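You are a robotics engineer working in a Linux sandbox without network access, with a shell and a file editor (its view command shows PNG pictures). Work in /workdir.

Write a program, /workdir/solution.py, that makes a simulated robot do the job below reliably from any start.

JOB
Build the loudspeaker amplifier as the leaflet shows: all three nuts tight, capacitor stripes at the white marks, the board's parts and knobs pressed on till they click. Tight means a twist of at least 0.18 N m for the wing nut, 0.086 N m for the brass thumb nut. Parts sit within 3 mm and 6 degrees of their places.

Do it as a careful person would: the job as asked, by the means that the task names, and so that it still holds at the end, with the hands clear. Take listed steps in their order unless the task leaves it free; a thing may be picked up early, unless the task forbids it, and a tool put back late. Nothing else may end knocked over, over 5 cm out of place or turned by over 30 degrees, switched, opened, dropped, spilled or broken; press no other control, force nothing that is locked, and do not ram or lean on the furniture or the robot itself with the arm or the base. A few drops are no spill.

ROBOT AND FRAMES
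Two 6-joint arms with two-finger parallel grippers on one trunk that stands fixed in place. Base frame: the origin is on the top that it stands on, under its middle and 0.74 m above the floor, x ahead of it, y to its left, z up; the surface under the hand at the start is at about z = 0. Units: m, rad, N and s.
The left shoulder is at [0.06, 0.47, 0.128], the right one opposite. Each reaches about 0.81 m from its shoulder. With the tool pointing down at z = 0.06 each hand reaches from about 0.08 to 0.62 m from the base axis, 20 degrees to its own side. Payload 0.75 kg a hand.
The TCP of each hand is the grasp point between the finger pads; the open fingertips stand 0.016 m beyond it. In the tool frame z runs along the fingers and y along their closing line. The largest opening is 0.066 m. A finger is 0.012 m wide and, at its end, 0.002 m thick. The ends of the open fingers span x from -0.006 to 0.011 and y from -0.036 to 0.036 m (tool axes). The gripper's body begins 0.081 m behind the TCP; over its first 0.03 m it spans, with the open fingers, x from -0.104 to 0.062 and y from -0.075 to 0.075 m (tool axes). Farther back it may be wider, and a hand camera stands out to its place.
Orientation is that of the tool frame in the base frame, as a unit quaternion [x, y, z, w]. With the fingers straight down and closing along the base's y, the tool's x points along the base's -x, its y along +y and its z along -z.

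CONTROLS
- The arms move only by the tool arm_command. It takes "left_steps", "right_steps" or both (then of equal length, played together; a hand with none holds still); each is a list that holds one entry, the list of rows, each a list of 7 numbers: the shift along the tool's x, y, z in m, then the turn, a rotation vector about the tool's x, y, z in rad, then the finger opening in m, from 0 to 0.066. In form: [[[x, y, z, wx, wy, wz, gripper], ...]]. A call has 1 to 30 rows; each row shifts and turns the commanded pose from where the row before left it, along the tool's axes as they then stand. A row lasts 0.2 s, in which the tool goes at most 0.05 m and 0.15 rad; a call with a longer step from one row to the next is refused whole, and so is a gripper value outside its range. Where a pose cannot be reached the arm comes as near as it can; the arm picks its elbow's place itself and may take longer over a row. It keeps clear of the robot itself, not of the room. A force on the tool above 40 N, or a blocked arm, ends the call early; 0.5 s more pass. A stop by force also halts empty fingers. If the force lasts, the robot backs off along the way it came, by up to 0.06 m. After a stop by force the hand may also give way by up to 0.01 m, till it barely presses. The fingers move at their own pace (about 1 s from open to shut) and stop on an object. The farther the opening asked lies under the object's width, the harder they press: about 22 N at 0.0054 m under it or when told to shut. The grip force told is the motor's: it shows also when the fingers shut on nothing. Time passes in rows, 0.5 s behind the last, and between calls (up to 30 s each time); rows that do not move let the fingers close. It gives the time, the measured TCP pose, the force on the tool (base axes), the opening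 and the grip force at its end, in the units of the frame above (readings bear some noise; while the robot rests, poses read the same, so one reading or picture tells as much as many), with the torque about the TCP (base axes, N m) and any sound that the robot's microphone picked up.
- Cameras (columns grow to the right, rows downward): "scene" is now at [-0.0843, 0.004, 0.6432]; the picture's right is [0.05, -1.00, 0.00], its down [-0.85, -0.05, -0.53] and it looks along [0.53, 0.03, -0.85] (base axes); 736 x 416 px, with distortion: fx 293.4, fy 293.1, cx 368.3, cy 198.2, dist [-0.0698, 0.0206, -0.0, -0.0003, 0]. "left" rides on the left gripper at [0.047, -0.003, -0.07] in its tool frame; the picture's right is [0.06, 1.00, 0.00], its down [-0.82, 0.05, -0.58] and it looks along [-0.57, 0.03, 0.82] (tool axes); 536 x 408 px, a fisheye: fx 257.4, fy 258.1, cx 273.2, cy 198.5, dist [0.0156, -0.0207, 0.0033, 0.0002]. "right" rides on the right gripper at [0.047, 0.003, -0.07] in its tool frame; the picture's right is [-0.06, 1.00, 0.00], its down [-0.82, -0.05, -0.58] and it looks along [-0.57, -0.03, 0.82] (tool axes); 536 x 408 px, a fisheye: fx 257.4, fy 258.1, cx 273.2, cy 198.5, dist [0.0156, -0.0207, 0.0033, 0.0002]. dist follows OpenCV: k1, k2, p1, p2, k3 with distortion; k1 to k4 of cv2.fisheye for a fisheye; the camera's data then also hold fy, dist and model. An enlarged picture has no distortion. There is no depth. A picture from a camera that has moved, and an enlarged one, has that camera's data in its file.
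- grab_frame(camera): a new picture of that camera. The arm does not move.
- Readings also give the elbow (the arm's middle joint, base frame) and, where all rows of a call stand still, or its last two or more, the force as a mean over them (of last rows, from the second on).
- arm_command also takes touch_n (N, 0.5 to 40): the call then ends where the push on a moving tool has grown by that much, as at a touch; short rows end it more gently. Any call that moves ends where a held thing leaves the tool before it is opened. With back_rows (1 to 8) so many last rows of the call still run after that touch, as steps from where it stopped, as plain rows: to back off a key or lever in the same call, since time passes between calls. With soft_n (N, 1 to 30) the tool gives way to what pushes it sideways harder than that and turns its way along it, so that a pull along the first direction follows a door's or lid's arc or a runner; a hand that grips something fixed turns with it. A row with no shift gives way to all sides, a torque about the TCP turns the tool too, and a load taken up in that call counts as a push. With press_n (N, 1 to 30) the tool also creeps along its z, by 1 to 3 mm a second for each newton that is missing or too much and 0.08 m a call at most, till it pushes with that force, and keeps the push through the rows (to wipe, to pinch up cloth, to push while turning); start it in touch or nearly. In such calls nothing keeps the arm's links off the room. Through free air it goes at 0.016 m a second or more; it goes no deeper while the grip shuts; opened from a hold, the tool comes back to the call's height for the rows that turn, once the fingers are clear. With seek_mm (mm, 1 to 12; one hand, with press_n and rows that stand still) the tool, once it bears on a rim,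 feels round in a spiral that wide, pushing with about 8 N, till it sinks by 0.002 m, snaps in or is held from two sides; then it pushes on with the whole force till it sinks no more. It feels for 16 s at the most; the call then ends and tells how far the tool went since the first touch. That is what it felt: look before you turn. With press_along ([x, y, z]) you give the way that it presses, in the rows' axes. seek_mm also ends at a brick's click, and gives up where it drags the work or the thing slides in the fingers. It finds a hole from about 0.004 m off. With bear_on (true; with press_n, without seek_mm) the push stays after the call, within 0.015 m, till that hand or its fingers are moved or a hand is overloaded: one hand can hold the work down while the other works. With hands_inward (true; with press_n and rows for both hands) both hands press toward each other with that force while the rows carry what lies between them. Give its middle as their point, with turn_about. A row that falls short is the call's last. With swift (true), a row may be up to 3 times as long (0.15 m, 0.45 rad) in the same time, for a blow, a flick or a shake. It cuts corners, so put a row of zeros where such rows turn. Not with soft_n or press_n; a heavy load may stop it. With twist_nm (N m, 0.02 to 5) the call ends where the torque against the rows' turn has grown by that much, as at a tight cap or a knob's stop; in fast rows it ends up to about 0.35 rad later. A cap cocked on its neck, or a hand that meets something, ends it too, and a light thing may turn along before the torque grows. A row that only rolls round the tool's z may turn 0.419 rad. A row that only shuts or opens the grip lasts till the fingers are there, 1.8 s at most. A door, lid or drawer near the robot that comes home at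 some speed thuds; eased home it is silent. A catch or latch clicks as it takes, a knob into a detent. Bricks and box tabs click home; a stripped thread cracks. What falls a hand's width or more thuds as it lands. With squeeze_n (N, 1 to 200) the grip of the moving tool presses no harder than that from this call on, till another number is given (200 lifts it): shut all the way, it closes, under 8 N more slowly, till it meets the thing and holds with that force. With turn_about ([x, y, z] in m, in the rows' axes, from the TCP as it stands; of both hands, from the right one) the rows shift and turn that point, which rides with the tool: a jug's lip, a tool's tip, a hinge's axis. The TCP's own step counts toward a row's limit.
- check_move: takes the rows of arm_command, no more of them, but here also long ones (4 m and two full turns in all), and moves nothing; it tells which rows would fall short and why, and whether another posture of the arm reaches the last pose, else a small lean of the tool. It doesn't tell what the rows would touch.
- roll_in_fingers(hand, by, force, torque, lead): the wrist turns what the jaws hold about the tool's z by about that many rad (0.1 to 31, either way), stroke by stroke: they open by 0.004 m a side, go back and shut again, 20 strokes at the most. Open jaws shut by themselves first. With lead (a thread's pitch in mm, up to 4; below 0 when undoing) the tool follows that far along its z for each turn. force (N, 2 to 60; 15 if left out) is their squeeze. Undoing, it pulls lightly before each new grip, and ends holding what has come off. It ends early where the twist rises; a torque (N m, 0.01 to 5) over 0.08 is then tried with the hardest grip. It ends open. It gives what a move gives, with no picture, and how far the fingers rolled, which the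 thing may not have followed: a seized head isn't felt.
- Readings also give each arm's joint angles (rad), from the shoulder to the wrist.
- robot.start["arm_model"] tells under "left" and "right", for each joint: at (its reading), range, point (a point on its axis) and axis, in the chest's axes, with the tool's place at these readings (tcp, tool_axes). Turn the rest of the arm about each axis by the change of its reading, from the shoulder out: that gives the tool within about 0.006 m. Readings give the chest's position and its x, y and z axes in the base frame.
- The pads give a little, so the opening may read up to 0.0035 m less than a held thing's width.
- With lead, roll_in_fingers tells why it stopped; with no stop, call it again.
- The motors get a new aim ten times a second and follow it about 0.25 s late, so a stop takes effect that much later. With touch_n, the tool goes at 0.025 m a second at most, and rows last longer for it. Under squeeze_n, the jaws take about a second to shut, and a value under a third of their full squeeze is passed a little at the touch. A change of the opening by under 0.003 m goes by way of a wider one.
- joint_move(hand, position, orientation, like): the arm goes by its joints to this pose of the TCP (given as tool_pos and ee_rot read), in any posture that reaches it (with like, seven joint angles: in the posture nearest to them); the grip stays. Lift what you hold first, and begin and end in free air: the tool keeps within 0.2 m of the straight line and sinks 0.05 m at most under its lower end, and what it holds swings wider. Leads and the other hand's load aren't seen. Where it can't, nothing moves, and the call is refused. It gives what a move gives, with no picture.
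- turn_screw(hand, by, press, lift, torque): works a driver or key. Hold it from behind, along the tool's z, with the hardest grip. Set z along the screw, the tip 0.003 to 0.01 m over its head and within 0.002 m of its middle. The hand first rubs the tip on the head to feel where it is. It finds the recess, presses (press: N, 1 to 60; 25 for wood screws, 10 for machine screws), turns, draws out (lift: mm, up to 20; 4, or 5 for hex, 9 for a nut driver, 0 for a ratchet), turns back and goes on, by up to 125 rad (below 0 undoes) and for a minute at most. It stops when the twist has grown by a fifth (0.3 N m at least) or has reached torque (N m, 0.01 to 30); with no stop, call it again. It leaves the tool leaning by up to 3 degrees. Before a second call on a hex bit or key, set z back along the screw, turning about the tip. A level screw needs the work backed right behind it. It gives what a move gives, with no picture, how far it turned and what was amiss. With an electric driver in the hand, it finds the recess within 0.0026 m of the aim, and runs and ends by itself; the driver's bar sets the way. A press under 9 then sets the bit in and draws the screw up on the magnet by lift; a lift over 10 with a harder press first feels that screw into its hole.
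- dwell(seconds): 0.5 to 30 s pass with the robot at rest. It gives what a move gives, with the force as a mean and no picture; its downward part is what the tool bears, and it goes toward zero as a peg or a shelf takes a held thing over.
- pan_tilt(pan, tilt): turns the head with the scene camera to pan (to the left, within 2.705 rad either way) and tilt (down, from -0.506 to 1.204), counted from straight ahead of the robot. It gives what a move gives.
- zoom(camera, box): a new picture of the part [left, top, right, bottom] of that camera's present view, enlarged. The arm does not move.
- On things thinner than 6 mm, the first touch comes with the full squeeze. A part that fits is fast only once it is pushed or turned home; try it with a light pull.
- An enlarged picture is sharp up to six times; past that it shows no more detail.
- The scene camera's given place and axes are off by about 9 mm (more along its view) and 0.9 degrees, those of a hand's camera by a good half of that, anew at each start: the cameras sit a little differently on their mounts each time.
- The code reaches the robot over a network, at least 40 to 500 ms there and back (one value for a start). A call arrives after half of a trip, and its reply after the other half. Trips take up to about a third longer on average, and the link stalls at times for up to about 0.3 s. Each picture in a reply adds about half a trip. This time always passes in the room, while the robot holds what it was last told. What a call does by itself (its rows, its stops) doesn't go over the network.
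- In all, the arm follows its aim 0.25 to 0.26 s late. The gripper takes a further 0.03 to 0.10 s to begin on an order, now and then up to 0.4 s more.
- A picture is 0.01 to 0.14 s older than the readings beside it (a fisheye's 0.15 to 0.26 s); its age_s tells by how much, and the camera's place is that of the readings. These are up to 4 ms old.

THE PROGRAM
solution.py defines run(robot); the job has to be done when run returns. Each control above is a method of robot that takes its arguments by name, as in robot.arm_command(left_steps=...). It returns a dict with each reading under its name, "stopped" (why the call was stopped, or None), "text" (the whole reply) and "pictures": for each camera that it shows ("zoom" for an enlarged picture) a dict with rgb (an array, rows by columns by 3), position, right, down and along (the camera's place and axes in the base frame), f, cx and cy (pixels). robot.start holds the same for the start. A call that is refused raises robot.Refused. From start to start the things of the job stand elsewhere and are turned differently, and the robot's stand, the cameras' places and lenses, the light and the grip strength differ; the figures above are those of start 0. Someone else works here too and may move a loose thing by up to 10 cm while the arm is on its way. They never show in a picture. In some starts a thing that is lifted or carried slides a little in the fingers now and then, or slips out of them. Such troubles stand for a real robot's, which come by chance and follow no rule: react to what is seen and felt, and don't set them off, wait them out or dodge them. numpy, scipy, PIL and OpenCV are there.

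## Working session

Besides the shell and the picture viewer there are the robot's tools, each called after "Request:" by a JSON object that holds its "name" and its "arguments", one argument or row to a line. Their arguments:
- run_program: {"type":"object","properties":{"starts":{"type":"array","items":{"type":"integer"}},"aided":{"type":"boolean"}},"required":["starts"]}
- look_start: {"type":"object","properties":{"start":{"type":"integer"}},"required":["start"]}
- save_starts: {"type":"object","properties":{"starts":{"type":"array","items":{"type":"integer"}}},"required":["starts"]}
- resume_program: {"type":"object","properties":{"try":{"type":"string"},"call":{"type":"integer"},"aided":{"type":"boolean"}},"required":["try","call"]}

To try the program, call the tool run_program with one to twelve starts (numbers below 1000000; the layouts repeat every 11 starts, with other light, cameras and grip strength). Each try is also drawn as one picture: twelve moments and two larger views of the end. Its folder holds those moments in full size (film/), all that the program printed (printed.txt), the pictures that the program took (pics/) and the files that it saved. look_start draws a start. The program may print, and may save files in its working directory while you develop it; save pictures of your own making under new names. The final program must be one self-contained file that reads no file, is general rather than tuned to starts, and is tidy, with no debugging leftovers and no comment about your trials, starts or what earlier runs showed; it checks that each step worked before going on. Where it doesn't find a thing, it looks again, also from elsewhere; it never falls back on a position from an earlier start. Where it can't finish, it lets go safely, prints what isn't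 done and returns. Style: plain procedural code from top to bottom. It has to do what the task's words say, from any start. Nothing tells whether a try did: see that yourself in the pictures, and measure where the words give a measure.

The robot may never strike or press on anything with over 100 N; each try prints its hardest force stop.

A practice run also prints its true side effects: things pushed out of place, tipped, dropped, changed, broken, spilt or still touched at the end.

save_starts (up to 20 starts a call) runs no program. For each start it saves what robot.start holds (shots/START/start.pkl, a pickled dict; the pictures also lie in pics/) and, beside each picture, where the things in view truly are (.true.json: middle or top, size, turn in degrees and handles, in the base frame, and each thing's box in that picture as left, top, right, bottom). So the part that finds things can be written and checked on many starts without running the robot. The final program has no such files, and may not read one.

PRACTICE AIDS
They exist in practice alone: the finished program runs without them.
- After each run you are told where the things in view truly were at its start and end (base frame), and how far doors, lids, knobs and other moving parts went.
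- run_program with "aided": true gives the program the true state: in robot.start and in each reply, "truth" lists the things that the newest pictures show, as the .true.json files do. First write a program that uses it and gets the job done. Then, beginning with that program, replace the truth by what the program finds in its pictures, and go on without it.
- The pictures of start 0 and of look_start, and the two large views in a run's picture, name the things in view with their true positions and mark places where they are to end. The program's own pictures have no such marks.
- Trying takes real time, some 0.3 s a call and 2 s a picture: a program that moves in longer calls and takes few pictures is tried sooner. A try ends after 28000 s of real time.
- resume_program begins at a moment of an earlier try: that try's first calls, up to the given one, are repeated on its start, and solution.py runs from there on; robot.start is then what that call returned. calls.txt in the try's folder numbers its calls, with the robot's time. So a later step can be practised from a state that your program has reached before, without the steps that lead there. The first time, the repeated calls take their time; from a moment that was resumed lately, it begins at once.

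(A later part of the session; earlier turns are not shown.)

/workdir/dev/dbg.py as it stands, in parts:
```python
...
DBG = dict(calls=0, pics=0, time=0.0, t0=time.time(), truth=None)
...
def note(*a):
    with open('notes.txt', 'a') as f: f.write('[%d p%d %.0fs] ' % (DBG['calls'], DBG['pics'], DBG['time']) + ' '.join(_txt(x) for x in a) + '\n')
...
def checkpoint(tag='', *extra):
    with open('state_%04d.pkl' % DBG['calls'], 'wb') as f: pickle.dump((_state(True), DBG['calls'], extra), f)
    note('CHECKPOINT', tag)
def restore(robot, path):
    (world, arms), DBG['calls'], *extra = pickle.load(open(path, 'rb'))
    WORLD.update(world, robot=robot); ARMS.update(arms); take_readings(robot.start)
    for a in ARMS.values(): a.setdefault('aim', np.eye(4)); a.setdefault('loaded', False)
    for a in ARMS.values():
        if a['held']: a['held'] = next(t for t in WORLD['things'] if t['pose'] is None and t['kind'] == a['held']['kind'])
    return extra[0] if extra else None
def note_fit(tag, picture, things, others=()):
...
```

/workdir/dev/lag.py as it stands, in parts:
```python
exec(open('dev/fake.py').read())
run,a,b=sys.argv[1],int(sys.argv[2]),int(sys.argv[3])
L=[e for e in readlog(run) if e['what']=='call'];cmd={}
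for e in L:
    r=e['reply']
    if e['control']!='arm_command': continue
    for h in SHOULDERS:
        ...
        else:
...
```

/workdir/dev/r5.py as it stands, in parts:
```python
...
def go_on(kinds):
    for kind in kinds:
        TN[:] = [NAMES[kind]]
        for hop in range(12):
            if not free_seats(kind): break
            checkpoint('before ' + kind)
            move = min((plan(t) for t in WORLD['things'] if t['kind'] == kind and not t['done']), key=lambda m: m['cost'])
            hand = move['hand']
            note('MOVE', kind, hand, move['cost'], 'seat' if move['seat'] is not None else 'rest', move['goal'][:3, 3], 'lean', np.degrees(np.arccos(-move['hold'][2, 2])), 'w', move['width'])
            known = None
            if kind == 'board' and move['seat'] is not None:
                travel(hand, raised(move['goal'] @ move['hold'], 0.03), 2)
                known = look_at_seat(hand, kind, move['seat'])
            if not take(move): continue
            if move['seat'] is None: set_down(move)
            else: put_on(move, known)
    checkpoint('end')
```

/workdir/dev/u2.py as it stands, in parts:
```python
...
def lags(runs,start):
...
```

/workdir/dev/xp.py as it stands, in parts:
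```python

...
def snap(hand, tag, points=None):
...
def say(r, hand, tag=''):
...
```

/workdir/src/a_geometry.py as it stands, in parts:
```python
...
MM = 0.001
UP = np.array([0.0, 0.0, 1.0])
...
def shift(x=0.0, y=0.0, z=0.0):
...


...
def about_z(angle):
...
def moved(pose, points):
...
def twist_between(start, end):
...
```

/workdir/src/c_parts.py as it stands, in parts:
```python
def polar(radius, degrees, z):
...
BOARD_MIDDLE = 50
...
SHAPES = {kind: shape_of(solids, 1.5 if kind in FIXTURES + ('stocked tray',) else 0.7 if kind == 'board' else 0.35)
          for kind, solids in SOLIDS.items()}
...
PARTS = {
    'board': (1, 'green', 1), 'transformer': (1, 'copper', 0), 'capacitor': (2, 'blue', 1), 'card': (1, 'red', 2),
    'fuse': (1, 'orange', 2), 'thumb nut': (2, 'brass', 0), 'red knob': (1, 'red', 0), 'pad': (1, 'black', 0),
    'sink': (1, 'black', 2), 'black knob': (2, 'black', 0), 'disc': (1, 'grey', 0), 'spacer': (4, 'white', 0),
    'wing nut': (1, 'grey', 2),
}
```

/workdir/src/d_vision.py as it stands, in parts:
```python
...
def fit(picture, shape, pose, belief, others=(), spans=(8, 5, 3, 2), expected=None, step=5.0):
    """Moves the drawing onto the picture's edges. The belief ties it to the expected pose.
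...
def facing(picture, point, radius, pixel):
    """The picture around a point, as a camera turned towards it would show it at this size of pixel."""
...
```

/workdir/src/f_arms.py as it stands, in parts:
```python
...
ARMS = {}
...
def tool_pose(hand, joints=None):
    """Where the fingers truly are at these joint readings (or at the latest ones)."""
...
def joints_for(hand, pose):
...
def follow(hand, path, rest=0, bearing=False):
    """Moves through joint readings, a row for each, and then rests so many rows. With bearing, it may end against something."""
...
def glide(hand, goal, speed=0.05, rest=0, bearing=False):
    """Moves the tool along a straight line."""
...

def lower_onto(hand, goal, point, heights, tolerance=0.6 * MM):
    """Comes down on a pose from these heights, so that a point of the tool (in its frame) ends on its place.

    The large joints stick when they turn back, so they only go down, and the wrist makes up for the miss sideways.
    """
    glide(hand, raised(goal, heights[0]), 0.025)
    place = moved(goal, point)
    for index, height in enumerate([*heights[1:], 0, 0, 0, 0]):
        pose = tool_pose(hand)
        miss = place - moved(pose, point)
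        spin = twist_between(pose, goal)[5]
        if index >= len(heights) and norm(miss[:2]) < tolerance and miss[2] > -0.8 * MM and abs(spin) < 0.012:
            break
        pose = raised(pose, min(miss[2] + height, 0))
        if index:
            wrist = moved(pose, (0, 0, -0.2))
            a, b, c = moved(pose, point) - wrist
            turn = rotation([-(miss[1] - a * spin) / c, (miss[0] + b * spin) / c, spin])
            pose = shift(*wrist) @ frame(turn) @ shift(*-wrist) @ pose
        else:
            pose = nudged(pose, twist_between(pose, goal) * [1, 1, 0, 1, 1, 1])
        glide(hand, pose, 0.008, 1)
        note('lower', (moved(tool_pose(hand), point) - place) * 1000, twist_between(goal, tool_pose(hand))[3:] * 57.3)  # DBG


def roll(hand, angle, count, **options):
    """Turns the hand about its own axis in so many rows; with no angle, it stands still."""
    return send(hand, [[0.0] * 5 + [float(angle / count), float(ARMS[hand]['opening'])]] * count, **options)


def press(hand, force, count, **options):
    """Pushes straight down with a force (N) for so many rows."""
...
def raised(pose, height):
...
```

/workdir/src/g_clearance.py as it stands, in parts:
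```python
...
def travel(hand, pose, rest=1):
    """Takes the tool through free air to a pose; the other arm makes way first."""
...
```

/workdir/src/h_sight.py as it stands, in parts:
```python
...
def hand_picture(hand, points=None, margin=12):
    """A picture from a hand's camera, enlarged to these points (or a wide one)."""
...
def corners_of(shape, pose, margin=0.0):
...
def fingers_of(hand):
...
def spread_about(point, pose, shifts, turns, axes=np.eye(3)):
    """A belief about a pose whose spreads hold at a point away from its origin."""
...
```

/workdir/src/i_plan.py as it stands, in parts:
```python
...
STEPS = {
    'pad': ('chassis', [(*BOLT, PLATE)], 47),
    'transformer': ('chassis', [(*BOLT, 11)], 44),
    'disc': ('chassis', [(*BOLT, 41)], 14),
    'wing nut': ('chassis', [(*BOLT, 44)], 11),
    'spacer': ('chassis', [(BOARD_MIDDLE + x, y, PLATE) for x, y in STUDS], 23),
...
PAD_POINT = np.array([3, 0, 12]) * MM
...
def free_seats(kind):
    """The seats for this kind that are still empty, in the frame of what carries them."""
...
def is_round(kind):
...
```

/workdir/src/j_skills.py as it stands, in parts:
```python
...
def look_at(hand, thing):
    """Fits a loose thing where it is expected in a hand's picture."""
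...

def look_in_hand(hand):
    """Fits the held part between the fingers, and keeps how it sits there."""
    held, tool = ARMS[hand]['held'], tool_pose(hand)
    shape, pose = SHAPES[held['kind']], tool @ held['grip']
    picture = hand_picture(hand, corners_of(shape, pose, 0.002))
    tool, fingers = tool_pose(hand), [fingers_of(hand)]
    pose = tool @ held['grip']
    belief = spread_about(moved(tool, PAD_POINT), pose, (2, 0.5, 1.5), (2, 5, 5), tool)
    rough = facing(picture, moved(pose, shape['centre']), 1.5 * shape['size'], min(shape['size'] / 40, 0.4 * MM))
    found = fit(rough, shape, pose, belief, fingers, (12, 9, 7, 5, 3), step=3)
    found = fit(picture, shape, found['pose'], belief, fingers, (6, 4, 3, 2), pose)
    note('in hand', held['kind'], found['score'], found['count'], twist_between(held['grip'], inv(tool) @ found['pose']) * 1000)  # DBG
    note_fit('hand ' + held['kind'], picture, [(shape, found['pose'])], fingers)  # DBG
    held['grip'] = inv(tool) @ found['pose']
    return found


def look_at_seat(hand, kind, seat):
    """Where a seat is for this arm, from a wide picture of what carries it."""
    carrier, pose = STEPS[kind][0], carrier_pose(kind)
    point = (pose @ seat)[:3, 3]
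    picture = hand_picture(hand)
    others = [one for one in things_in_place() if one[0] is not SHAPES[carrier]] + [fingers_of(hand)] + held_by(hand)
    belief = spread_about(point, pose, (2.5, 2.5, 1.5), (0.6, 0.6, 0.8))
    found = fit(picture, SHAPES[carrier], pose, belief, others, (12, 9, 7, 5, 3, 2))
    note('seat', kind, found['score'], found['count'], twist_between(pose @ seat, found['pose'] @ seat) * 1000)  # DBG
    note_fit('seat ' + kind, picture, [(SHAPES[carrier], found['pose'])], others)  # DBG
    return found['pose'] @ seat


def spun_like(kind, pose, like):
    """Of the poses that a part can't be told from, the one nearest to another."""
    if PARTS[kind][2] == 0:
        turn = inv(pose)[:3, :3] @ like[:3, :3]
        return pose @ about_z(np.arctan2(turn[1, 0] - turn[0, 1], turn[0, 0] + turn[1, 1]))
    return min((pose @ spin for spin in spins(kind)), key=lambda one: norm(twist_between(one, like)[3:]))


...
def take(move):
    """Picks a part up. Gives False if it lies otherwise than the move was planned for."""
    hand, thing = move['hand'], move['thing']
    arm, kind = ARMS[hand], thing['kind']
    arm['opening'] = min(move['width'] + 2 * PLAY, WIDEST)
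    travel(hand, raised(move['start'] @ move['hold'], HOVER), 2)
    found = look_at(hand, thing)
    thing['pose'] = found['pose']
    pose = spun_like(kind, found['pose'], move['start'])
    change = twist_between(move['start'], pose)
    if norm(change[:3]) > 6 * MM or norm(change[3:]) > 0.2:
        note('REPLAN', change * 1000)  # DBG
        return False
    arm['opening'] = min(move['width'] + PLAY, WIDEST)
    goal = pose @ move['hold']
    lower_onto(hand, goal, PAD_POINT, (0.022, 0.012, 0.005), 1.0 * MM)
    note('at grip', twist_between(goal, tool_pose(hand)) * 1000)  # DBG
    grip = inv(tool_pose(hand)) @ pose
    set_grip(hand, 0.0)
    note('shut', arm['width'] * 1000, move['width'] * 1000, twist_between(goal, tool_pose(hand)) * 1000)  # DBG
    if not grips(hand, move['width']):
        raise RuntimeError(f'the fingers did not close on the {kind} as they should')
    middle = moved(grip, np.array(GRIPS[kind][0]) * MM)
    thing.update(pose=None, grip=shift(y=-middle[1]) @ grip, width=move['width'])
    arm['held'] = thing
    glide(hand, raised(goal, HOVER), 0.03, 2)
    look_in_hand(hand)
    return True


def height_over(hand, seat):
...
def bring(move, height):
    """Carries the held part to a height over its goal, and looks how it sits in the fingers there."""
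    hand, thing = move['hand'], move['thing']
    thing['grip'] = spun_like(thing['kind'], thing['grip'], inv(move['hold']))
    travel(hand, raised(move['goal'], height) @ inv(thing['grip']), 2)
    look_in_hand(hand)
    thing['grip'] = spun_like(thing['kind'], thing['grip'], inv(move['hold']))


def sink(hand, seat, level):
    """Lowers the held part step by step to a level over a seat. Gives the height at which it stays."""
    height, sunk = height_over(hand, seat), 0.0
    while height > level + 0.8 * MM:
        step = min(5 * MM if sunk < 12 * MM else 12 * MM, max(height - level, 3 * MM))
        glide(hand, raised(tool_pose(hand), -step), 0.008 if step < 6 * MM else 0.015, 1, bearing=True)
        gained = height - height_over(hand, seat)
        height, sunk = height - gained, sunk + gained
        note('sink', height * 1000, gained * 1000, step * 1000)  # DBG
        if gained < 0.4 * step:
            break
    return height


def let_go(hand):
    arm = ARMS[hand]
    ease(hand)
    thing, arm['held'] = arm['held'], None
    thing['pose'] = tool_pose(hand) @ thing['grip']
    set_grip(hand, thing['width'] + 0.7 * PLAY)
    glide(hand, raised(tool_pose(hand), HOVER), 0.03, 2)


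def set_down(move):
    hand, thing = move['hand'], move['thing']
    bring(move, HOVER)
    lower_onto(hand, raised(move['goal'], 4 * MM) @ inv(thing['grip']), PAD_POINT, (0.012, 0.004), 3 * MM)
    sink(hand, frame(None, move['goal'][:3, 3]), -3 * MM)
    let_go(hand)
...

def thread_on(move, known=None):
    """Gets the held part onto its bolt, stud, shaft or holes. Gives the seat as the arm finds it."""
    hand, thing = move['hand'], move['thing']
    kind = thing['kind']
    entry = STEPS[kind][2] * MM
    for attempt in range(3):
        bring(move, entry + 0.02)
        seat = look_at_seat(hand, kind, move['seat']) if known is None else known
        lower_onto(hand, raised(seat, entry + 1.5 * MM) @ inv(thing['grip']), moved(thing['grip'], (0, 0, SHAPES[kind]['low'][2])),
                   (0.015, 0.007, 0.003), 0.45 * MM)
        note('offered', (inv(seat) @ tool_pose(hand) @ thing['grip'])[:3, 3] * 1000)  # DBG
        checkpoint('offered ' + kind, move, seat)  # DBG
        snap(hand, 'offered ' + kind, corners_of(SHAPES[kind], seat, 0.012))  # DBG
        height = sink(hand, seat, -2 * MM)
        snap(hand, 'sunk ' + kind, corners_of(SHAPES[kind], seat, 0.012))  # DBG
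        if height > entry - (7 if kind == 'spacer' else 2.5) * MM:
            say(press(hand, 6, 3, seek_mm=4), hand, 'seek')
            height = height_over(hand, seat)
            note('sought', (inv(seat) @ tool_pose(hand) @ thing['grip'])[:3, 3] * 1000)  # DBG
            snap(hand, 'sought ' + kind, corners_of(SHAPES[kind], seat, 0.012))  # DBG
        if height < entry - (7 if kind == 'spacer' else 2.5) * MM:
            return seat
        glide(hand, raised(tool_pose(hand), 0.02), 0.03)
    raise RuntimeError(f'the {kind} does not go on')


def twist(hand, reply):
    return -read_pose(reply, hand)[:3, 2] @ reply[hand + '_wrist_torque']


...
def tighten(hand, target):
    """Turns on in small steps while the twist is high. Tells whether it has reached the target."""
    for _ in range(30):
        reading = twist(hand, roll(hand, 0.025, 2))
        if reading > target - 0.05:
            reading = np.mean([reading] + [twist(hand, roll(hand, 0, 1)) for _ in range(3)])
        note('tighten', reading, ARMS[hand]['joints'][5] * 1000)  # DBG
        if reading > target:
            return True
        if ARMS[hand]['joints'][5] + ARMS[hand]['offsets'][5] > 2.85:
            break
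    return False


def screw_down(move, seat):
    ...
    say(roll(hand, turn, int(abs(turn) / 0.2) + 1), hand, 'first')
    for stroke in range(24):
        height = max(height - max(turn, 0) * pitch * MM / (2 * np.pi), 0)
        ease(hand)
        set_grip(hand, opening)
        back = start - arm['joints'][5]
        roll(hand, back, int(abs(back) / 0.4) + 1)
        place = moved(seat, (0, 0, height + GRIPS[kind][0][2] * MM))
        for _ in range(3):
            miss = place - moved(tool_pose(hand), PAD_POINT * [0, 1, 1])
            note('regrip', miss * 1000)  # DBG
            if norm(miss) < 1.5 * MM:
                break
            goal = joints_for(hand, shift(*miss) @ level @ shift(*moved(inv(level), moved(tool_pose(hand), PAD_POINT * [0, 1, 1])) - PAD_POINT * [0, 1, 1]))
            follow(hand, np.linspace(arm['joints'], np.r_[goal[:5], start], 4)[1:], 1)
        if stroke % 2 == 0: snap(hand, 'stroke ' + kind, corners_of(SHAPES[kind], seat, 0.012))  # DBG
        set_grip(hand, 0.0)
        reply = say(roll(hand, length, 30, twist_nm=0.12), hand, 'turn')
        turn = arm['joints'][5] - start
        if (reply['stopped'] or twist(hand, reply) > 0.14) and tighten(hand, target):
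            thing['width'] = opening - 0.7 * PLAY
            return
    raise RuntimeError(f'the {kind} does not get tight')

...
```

```bash
cd /workdir && grep -v route runs/018_start22/notes.txt | cut -d']' -f2- ; python3 - <<'EOF'
import pickle,numpy as np
np.set_printoptions(precision=1,suppress=True,linewidth=170)
O=pickle.load(open('runs/018_start22/out.pkl','rb'))
for h in('right','left'):
  for j in (3,4):
    for n in (1,2):
        R=[(np.sign(o[4][j])*o[3][j],abs(o[4][j])*1e3,np.sign(o[4][j])*o[5][j]*1e3) for o in O if o[0]=='fix' and o[1]==h and o[2]==n and o[4][j]!=0]
        print(h,j,n,' '.join('%d:%.1f>%.1f'%r for r in R))
  print('idle',np.std([o[5][:3] for o in O if o[0]=='fix' and o[1]==h],0)*1e3)
EOF
```

```text
 right [1.34 0.16 0.21 0.33 0.33 0.33] down [-0.17  3.39  6.61  2.41 -4.46 -0.83]
 right [0.53 0.14 0.48 0.74 0.29 0.29] down [ 0.85 10.15  1.06 -7.04 -1.8   0.55]
 right [1.06 0.74 1.68 1.09 0.43 1.11] down [ 0.32  8.68  5.79  3.97 -5.26  2.07]
 right [0.61 0.18 0.52 0.79 0.76 0.75] down [ 0.89  5.63  3.99 -0.29 -5.17  0.84]
 right [2.23 1.24 0.8  1.63 0.13 0.23] down [-0.67  6.24  5.38  4.31 -6.87  0.97]
 right [0.79 0.49 0.19 0.33 0.88 1.04] down [ 0.11  6.45  1.21 -0.29 -3.22  1.79]
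 right [0.17 0.23 0.13 0.2  0.15 0.25] down [-0.53  8.    1.22  3.21 -1.82 -1.32]
 right [1.91 0.21 0.57 0.57 0.66 0.43] down [-0.36 11.48  1.83 -0.05  1.93 -0.45]
 right [1.01 1.04 0.24 0.26 0.26 0.22] down [ 0.77  8.5   1.3  -2.16 -4.57  1.12]
 right [0.23 0.4  0.4  0.33 0.25 0.26] down [-0.18 11.93 -0.34  0.7   5.49 -0.38]
 left [1.1  0.51 1.03 0.37 0.57 0.5 ] down [-0.51 10.07  0.14  1.32 -2.3  -0.93]
 left [1.22 0.13 0.27 0.27 0.17 0.25] down [ 0.37  8.5   4.03 -0.77 -4.33  1.4 ]
 left [1.94 1.34 1.47 0.78 0.6  0.37] down [ 0.55  9.5  -0.43 -4.57  1.71  1.68]
 left [0.79 0.23 0.15 0.09 0.09 0.09] down [-0.43  8.08  1.26 -0.44  0.86 -0.41]
 left [0.99 1.06 0.61 1.21 0.89 0.51] down [ 0.06 11.25 -0.1  -0.73 -2.93  0.11]
 left [1.   1.29 0.84 0.87 0.78 0.7 ] down [-1.22  8.39  0.84  6.38  4.03 -2.95]
 left [0.91 0.73 0.29 2.01 0.33 0.84] down [ 0.05 15.78  0.16  2.58 -0.12 -0.76]
 left [1.68 1.07 2.21 1.78 1.88 0.25] down [-0.23 10.5  -1.97 -0.76 -0.35  1.61]
 left [0.88 1.38 1.08 1.16 1.56 1.19] down [-0.98  8.72 -0.21 -2.16  3.98 -0.46]
 left [0.41 0.54 0.37 0.62 0.72 0.56] down [ 0.43  7.39 -0.67 -4.1  -6.11  2.39]
right 3 1 0:2.0>3.7 0:2.1>5.3 -1:3.3>2.7 0:2.1>2.4
right 3 2 -1:5.3>3.4 0:1.3>3.4 -1:3.3>5.9 -1:5.0>4.4 -1:1.2>2.2 -1:1.9>7.2 -1:10.1>14.8 -1:4.9>1.9 1:2.8>9.7 -1:4.3>5.2 0:4.5>7.2 -1:4.7>5.4
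right 4 1 -1:1.3>2.2 1:2.7>6.0 0:2.3>-2.3 1:3.5>5.9 -1:2.7>5.6 1:3.5>-1.7 1:2.1>1.7 0:1.4>-1.5 1:3.8>7.0 1:8.4>7.5 0:2.5>0.3 1:2.5>6.8 -1:2.8>2.2 0:1.7>0.3 1:1.7>-0.2 1:1.4>4.0
right 4 2 -1:2.9>2.8 0:1.4>0.3 1:1.5>0.0 1:4.5>3.4 0:5.7>11.3 -1:4.7>4.8 0:2.7>1.1 1:2.3>7.5 -1:5.9>9.4
idle [0.4 0.8 1.5]
left 3 1 0:1.7>2.8 0:1.5>-0.0 -1:5.2>-0.0 1:3.4>8.7 -1:6.5>7.7 -1:2.0>3.7 0:1.3>2.3
left 3 2 -1:3.8>1.4 1:1.5>-1.4 1:2.8>4.1 0:2.5>-2.1 0:2.0>6.8 -1:4.6>9.3 -1:4.3>6.1 -1:2.2>-1.1 1:1.8>2.0 0:3.0>5.6 -1:3.5>0.6 1:2.7>6.5 -1:5.3>5.0 -1:1.3>1.3 -1:3.2>2.9 0:1.3>-1.1 -1:1.5>-0.5 1:1.5>2.6 0:2.8>4.1
left 4 1 -1:5.4>3.4 0:1.2>-0.3 1:1.2>2.2 -1:3.6>-7.3 -1:4.2>8.0 -1:5.8>8.1 -1:3.5>0.4 1:3.7>-0.2 1:3.4>4.7 -1:5.5>-3.3 1:3.5>12.6 -1:7.7>20.3 -1:7.7>17.8 -1:8.4>8.9 -1:1.7>-0.3 1:2.3>-0.5 1:1.3>2.3 -1:2.6>0.2 1:2.9>1.9
left 4 2 -1:3.3>2.2 -1:1.7>2.6 -1:3.7>-0.0 1:1.7>5.4 -1:8.5>0.7 1:4.1>6.8 -1:5.1>1.2 1:2.8>6.7 -1:2.1>0.3 -1:3.4>10.8 -1:3.3>4.3 0:1.8>5.8 -1:3.8>8.6 -1:2.7>8.5 -1:3.1>-0.6 1:1.2>4.4 -1:8.9>5.1 1:1.2>6.3 -1:3.7>10.3 -1:6.0>10.5 -1:4.8>10.4 -1:5.2>13.1 -1:6.4>-0.2
idle [0.5 0.8 2. ]
```

```bash
cd /workdir
python3 - <<'EOF'
s=open('src/f_arms.py').read()
a=s.index('def lower_onto(');b=s.index('def roll(')
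s=s[:a]+'''def by_wrist(hand, joints, point, miss):
    """The readings at which the wrist alone has moved a point of the tool by a miss (x, y and turn about the vertical)."""
    poses = tool_pose(hand, joints + 1e-4 * np.eye(7, 6)[3:])
    slopes = [np.r_[(moved(pose, point) - moved(poses[3], point))[:2], twist_between(poses[3], pose)[5]] for pose in poses[:3]]
    return joints + np.r_[0, 0, 0, 1e-4 * np.linalg.lstsq(np.transpose(slopes), miss, rcond=0.02)[0]]


def miss_of(pose, goal, point):
    return np.r_[moved(goal, point) - moved(pose, point), twist_between(pose, goal)[5]]


def lower_onto(hand, goal, point, heights, tolerance):
    """Comes down on a pose from these heights, so that a point of the tool (in its frame) ends on its place.

    The large joints stick when they turn back, so they only go down, and the wrist makes up for the miss sideways.
    """
    arm = ARMS[hand]
    glide(hand, raised(goal, heights[0]), 0.025)
    glide(hand, raised(goal, heights[1]), 0.012)
    for index, height in enumerate([*heights[2:], 0, 0, 0, 0]):
        miss = miss_of(tool_pose(hand), goal, point)
        note('lower', -miss * 1000)  # DBG
        drop = min(miss[2] + height, 0) * (miss[2] + height < -1.2 * MM)
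        if index >= len(heights) - 1 and not drop and norm(miss[:2]) < tolerance and abs(miss[3]) < 0.012:
            break
        joints = joints_for(hand, raised(tool_pose(hand), drop))
        joints = by_wrist(hand, joints, point, miss[[0, 1, 3]])
        follow(hand, np.linspace(arm['joints'], joints, int(-drop / (2 * MM)) + 2)[1:])


'''+s[b:]
open('src/f_arms.py','w').write(s)

s=open('src/j_skills.py').read()
a=s.index('def look_in_hand(');b=s.index('def look_at_seat(')
s=s[:a]+'''def look_in_hand(hand):
    """Fits the held part between the fingers. Gives whether it has slid; if so, it is known in its new grip."""
    held = ARMS[hand]['held']
    shape = SHAPES[held['kind']]
    picture = hand_picture(hand, corners_of(shape, tool_pose(hand) @ held['grip'], 0.004))
    tool, fingers = tool_pose(hand), [fingers_of(hand)]
    pose, pads = tool @ held['taken'], moved(tool, PAD_POINT)
    picture['gain'] = 1.4 * picture['gain']
    firm = spread_about(pads, pose, (0.6, 0.15, 0.12), (0.3, 0.3, 0.8), tool)
    still = fit(picture, shape, pose, firm, fingers, (10, 7, 5, 3, 2))
    loose = spread_about(pads, pose, (3, 0.3, 3), (1, 8, 4), tool)
    rough = facing(picture, moved(pose, shape['centre']), 1.5 * shape['size'] + 0.004, min(shape['size'] / 40, 0.4 * MM))
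    found = fit(rough, shape, pose, loose, fingers, (14, 10, 7, 5, 3), step=3)
    found = fit(picture, shape, found['pose'], loose, fingers, (6, 4, 3, 2), pose)
    slid = found['score'] > 1.3 * still['score'] + 0.04
    for one in (still, found):  # DBG
        note('in hand', held['kind'], one['score'], one['count'], twist_between(held['taken'], inv(tool) @ one['pose']) * 1000, slid)  # DBG
    found = found if slid else still
    note_fit('hand ' + held['kind'], picture, [(shape, found['pose'])], fingers)  # DBG
    held['grip'] = inv(tool) @ found['pose']
    if slid:
        held['taken'] = held['grip']
    return slid


'''+s[b:]
s=s.replace('''def spun_like(kind, pose, like):
    """Of the poses that a part can't be told from, the one nearest to another."""
    if PARTS[kind][2] == 0:
        turn = inv(pose)[:3, :3] @ like[:3, :3]
        return pose @ about_z(np.arctan2(turn[1, 0] - turn[0, 1], turn[0, 0] + turn[1, 1]))
''','''def turned_like(pose, like):
    """The pose turned about its z so as to come nearest to another."""
    turn = pose[:3, :3].T @ like[:3, :3]
    return pose @ about_z(np.arctan2(turn[1, 0] - turn[0, 1], turn[0, 0] + turn[1, 1]))


def spun_like(kind, pose, like):
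    """Of the poses that a part can't be told from, the one nearest to another."""
    if PARTS[kind][2] == 0:
        return turned_like(pose, like)
''')
s=s.replace('''    found = look_at(hand, thing)
    thing['pose'] = found['pose']
    pose = spun_like(kind, found['pose'], move['start'])
''','''    thing['pose'] = move['start']
    thing['pose'] = pose = spun_like(kind, look_at(hand, thing)['pose'], move['start'])
''')
s=s.replace("""    goal = pose @ move['hold']
    lower_onto(hand, goal, PAD_POINT, (0.022, 0.012, 0.005), 1.0 * MM)""","""    goal = (turned_like(pose, move['start']) if is_round(kind) else pose) @ move['hold']
    lower_onto(hand, goal, PAD_POINT, (0.022, 0.012, 0.005), 1.1 * MM)""")
s=s.replace("""    thing.update(pose=None, grip=shift(y=-middle[1]) @ grip, width=move['width'])""","""    grip = shift(y=-middle[1]) @ grip
    thing.update(pose=None, grip=grip, taken=grip, width=move['width'])""")
s=s.replace("""    thing['grip'] = spun_like(thing['kind'], thing['grip'], inv(move['hold']))
    travel(hand, raised(move['goal'], height) @ inv(thing['grip']), 2)""","""    travel(hand, raised(move['goal'], height) @ inv(thing['grip']), 2)""")
a=s.index('def sink(');b=s.index('def let_go(')
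s=s[:a]+'''def sink(hand, seat, level):
    """Lowers the held part to a level over a seat, or till it stays well behind. Gives the height that it gets to."""
    start, first = tool_pose(hand), height_over(hand, seat)
    aim = height = first
    while aim > level and height - aim < 4 * MM:
        aim = max(level, aim - (9 * MM if aim == first else 6 * MM if first - aim < 15 * MM else 12 * MM))
        glide(hand, raised(start, aim - first), 0.01, 1, bearing=True)
        height = height_over(hand, seat)
        note('sink', height * 1000, aim * 1000)  # DBG
    return height


def feel_about(hand, seat, level):
    """Slides the held part in widening rings, bearing lightly, till it sinks to a level. Tells whether it did."""
    grip = ARMS[hand]['held']['grip']
    point = moved(grip, (0, 0, SHAPES[ARMS[hand]['held']['kind']]['low'][2]))
    for radius in np.array([1.2, 2.0, 2.8, 3.6]) * MM:
        pose = raised(tool_pose(hand), -2.5 * MM)
        middle = miss_of(pose, seat @ inv(grip), point)[[0, 1, 3]]
        ring = [middle + (*polar(radius * min(index, 3, 17 - index) / 3, 26 * index, 0)[:2], 0) for index in range(18)]
        follow(hand, [by_wrist(hand, joints_for(hand, pose), point, miss) for miss in ring], 1, bearing=True)
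        note('ring', radius * 1000, (inv(seat) @ tool_pose(hand) @ grip)[:3, 3] * 1000)  # DBG
        if height_over(hand, seat) < level + 1.5 * MM and sink(hand, seat, level - 3 * MM) < level:
            return True
    return False


'''+s[b:]
a=s.index('def thread_on(');b=s.index('def twist(')
s=s[:a]+'''def entry_of(kind, seat):
    """How far over its seat a part meets its guide; the plain studs are shorter than the threaded ones."""
    plain = kind == 'spacer' and (seat[0, 3] - BOARD_MIDDLE * MM) * seat[1, 3] < 0
    return (STEPS[kind][2] - 4 * plain) * MM


def thread_on(move, known=None):
    """Gets the held part onto its bolt, stud, shaft or holes. Gives the seat as the arm finds it."""
    hand, thing = move['hand'], move['thing']
    kind = thing['kind']
    entry = entry_of(kind, move['seat'])
    level = entry - 2.5 * MM
    for attempt in range(3):
        bring(move, entry + 0.022)
        seat = look_at_seat(hand, kind, move['seat']) if known is None else known
        lower_onto(hand, raised(seat, entry + 2.5 * MM) @ inv(thing['grip']), moved(thing['grip'], (0, 0, SHAPES[kind]['low'][2])),
                   (0.016, 0.009, 0.004), 0.7 * MM)
        note('offered', (inv(seat) @ tool_pose(hand) @ thing['grip'])[:3, 3] * 1000)  # DBG
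        checkpoint('offered ' + kind, move, seat)  # DBG
        snap(hand, 'offered ' + kind, corners_of(SHAPES[kind], seat, 0.012))  # DBG
        height = sink(hand, seat, level - 3 * MM)
        note('sunk', (inv(seat) @ tool_pose(hand) @ thing['grip'])[:3, 3] * 1000)  # DBG
        snap(hand, 'sunk ' + kind, corners_of(SHAPES[kind], seat, 0.012))  # DBG
        if height < level or feel_about(hand, seat, level):
            return seat
        snap(hand, 'felt ' + kind, corners_of(SHAPES[kind], seat, 0.012))  # DBG
        say(press(hand, 6, 3, seek_mm=4), hand, 'seek')
        note('sought', (inv(seat) @ tool_pose(hand) @ thing['grip'])[:3, 3] * 1000)  # DBG
        snap(hand, 'sought ' + kind, corners_of(SHAPES[kind], seat, 0.012))  # DBG
        if height_over(hand, seat) < level:
            return seat
        glide(hand, raised(tool_pose(hand), 0.02), 0.03)
    raise RuntimeError(f'the {kind} does not go on')


'''+s[b:]
s=s.replace("""        for _ in range(3):
            miss = place - moved(tool_pose(hand), PAD_POINT * [0, 1, 1])
            note('regrip', miss * 1000)  # DBG
            if norm(miss) < 1.5 * MM:
                break
            goal = joints_for(hand, shift(*miss) @ level @ shift(*moved(inv(level), moved(tool_pose(hand), PAD_POINT * [0, 1, 1])) - PAD_POINT * [0, 1, 1]))
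            follow(hand, np.linspace(arm['joints'], np.r_[goal[:5], start], 4)[1:], 1)
""","""        goal = np.r_[joints_for(hand, shift(*place - moved(level, PAD_POINT * UP)) @ level)[:5], start]
        for _ in range(3):
            miss = place - moved(tool_pose(hand), PAD_POINT * UP)
            note('regrip', miss * 1000)  # DBG
            if abs(miss).max() < 1.6 * MM:
                break
            follow(hand, np.linspace(arm['joints'], goal, 4)[1:])
""")
s=s.replace("""        if reading > target:
            return True
""","""        if reading > target or reading < 0.09 and step > 3:
            return reading > target
""").replace("""    for _ in range(30):
        reading = twist""","""    for step in range(30):
        reading = twist""")
open('src/j_skills.py','w').write(s)
s=open('dev/r5.py').read()
s=s.replace("    checkpoint('end')","        if free_seats(kind): raise RuntimeError('too many hops')\n    checkpoint('end')")
open('dev/r5.py','w').write(s)
EOF
cat > dev/r6.py <<'EOF'
def run(robot):
    restore(robot, '/workdir/runs/017_start22/state_0338.pkl')
    go_on(['spacer', 'board', 'thumb nut'])
EOF
./mk.sh src/*.py dev/dbg.py dev/xp.py dev/r5.py dev/r6.py
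cat > dev/n.sh <<'EOF'
#!/bin/bash
# notes of a run without the chatter
grep -v -E "\] (lower|route|CHECKP|truth|at grip)${2:+|$2}" /workdir/runs/$1*/notes.txt | sed -E 's/ p[0-9]+ / /; s/  +/ /g' | cut -c1-${W:-170}
EOF
chmod +x dev/n.sh
```

```text
(no output)
```

Request:
{"name": "resume_program", "arguments": {
  "try": "runs/017_start22",
  "call": 338,
  "aided": true
}}

```text
start 22: the program ran to its end; ended at 1254 s after 330 calls; force stops 0; side effects: none; picture: runs/019_start22/film.png
truly, at the start (base frame, m): amplifier chassis middle [0.375, -0.003, 0.028], turned -1.0 degrees; rubber pad middle [0.374, 0.428, 0.022], turned -67.0 degrees; ring transformer middle [0.454, 0.132, 0.015], turned 179.0 degrees; clamp disc middle [0.412, 0.34, 0.022], turned -67.0 degrees; green amplifier board middle [0.224, 0.225, 0.024], turned -133.0 degrees; white spacer middle [0.391, 0.108, 0.006], turned -73.0 degrees; white spacer middle [0.367, -0.101, 0.006], turned 85.0 degrees; white spacer middle [0.398, -0.182, 0.02], turned -150.0 degrees; white spacer middle [0.53, -0.193, 0.006], turned 69.0 degrees; wing nut middle [0.275, -0.247, 0.023], turned -90.0 degrees; brass thumb nut middle [0.278, -0.121, 0.021], turned -94.0 degrees; blue filter capacitor middle [0.465, -0.152, 0.011], turned 89.0 degrees; brass thumb nut middle [0.275, -0.195, 0.021], turned -90.0 degrees; blue filter capacitor middle [0.493, -0.21, 0.018], turned -150.0 degrees; black heat sink middle [0.163, -0.329, 0.007], turned -100.0 degrees; red tone card middle [0.365, -0.156, 0.025], turned -90.0 degrees
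truly, at the end (base frame, m): amplifier chassis middle [0.371, -0.006, 0.028], turned -1.0 degrees; rubber pad middle [0.281, -0.004, 0.009], turned -114.0 degrees; ring transformer middle [0.281, -0.005, 0.026], turned 153.0 degrees; clamp disc middle [0.28, -0.004, 0.042], turned -139.0 degrees; green amplifier board middle [0.42, -0.007, 0.031], turned 0.0 degrees; white spacer middle [0.355, 0.041, 0.014], turned -77.0 degrees; white spacer middle [0.486, -0.053, 0.014], turned -99.0 degrees; white spacer middle [0.355, -0.051, 0.014], turned -114.0 degrees; white spacer middle [0.487, 0.039, 0.014], turned -2.0 degrees; wing nut middle [0.281, -0.005, 0.052], turned 3.0 degrees; brass thumb nut middle [0.354, -0.052, 0.029], turned -132.0 degrees; blue filter capacitor middle [0.465, -0.152, 0.011], turned 89.0 degrees; brass thumb nut middle [0.487, 0.039, 0.032], turned 107.0 degrees; blue filter capacitor middle [0.493, -0.21, 0.018], turned -150.0 degrees; black heat sink middle [0.163, -0.329, 0.007], turned -100.0 degrees; red tone card middle [0.365, -0.156, 0.025], turned -90.0 degrees
```

```bash
cd /workdir; ls; ls src dev; wc -l src/*; ls runs | tail -20
```

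```text
__pycache__
dev
mk.sh
pics
runs
shots
show_truth.py
solution.py
src
start0
dev:
a10.py
a2.py
a3.py
a4.py
a5.py
a6.py
a7.py
a8.py
a9.py
base.py
boardpnp.py
boardref.pkl
boardviews.pkl
c1.py
cal10.pkl
cal_1.pkl
cal_10.pkl
cal_21.pkl
calviews.pkl
dbg.py
e2.py
e3.py
e4.py
e5.py
e6.py
e7.py
f1.py
f2.py
f3.py
fake.py
fv.py
g1.py
g2.py
k1.py
k2.py
k3.py
lab.py
lag.py
load.py
m1.py
m2.py
m3.py
m4.py
m5.py
m6.py
m7.py
m8.py
mont.py
mounts.pkl
n.sh
par.sh
pk.py
r1.py
r2.py
r3.py
r4.py
r5.py
r6.py
r7.py
s1.py
s1b.py
s2.py
s3.py
s4.py
s5.py
s6.py
s7.py
s8.py
scenecal.pkl
scenecal2.pkl
t1.py
t2.py
t3.py
t4.py
tab.py
things.pkl
u1.py
u2.py
u3.py
u4.py
u5.py
worlds.pkl
xp.py

src:
a_geometry.py
b_shapes.py
c_parts.py
d_vision.py
e_survey.py
f_arms.py
g_clearance.py
h_sight.py
i_plan.py
j_skills.py
   79 src/a_geometry.py
   82 src/b_shapes.py
  122 src/c_parts.py
  236 src/d_vision.py
  253 src/e_survey.py
  191 src/f_arms.py
  138 src/g_clearance.py
  209 src/h_sight.py
  203 src/i_plan.py
  293 src/j_skills.py
 1806 total
010_start23
010_start24
010_start25
010_start26
010_start27
010_start28
010_start29
010_start30
010_start31
010_start32
011_start1
012_start22
012_start25
012_start31
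013_start22
015_start22
016_start22
017_start22
018_start22
019_start22
```

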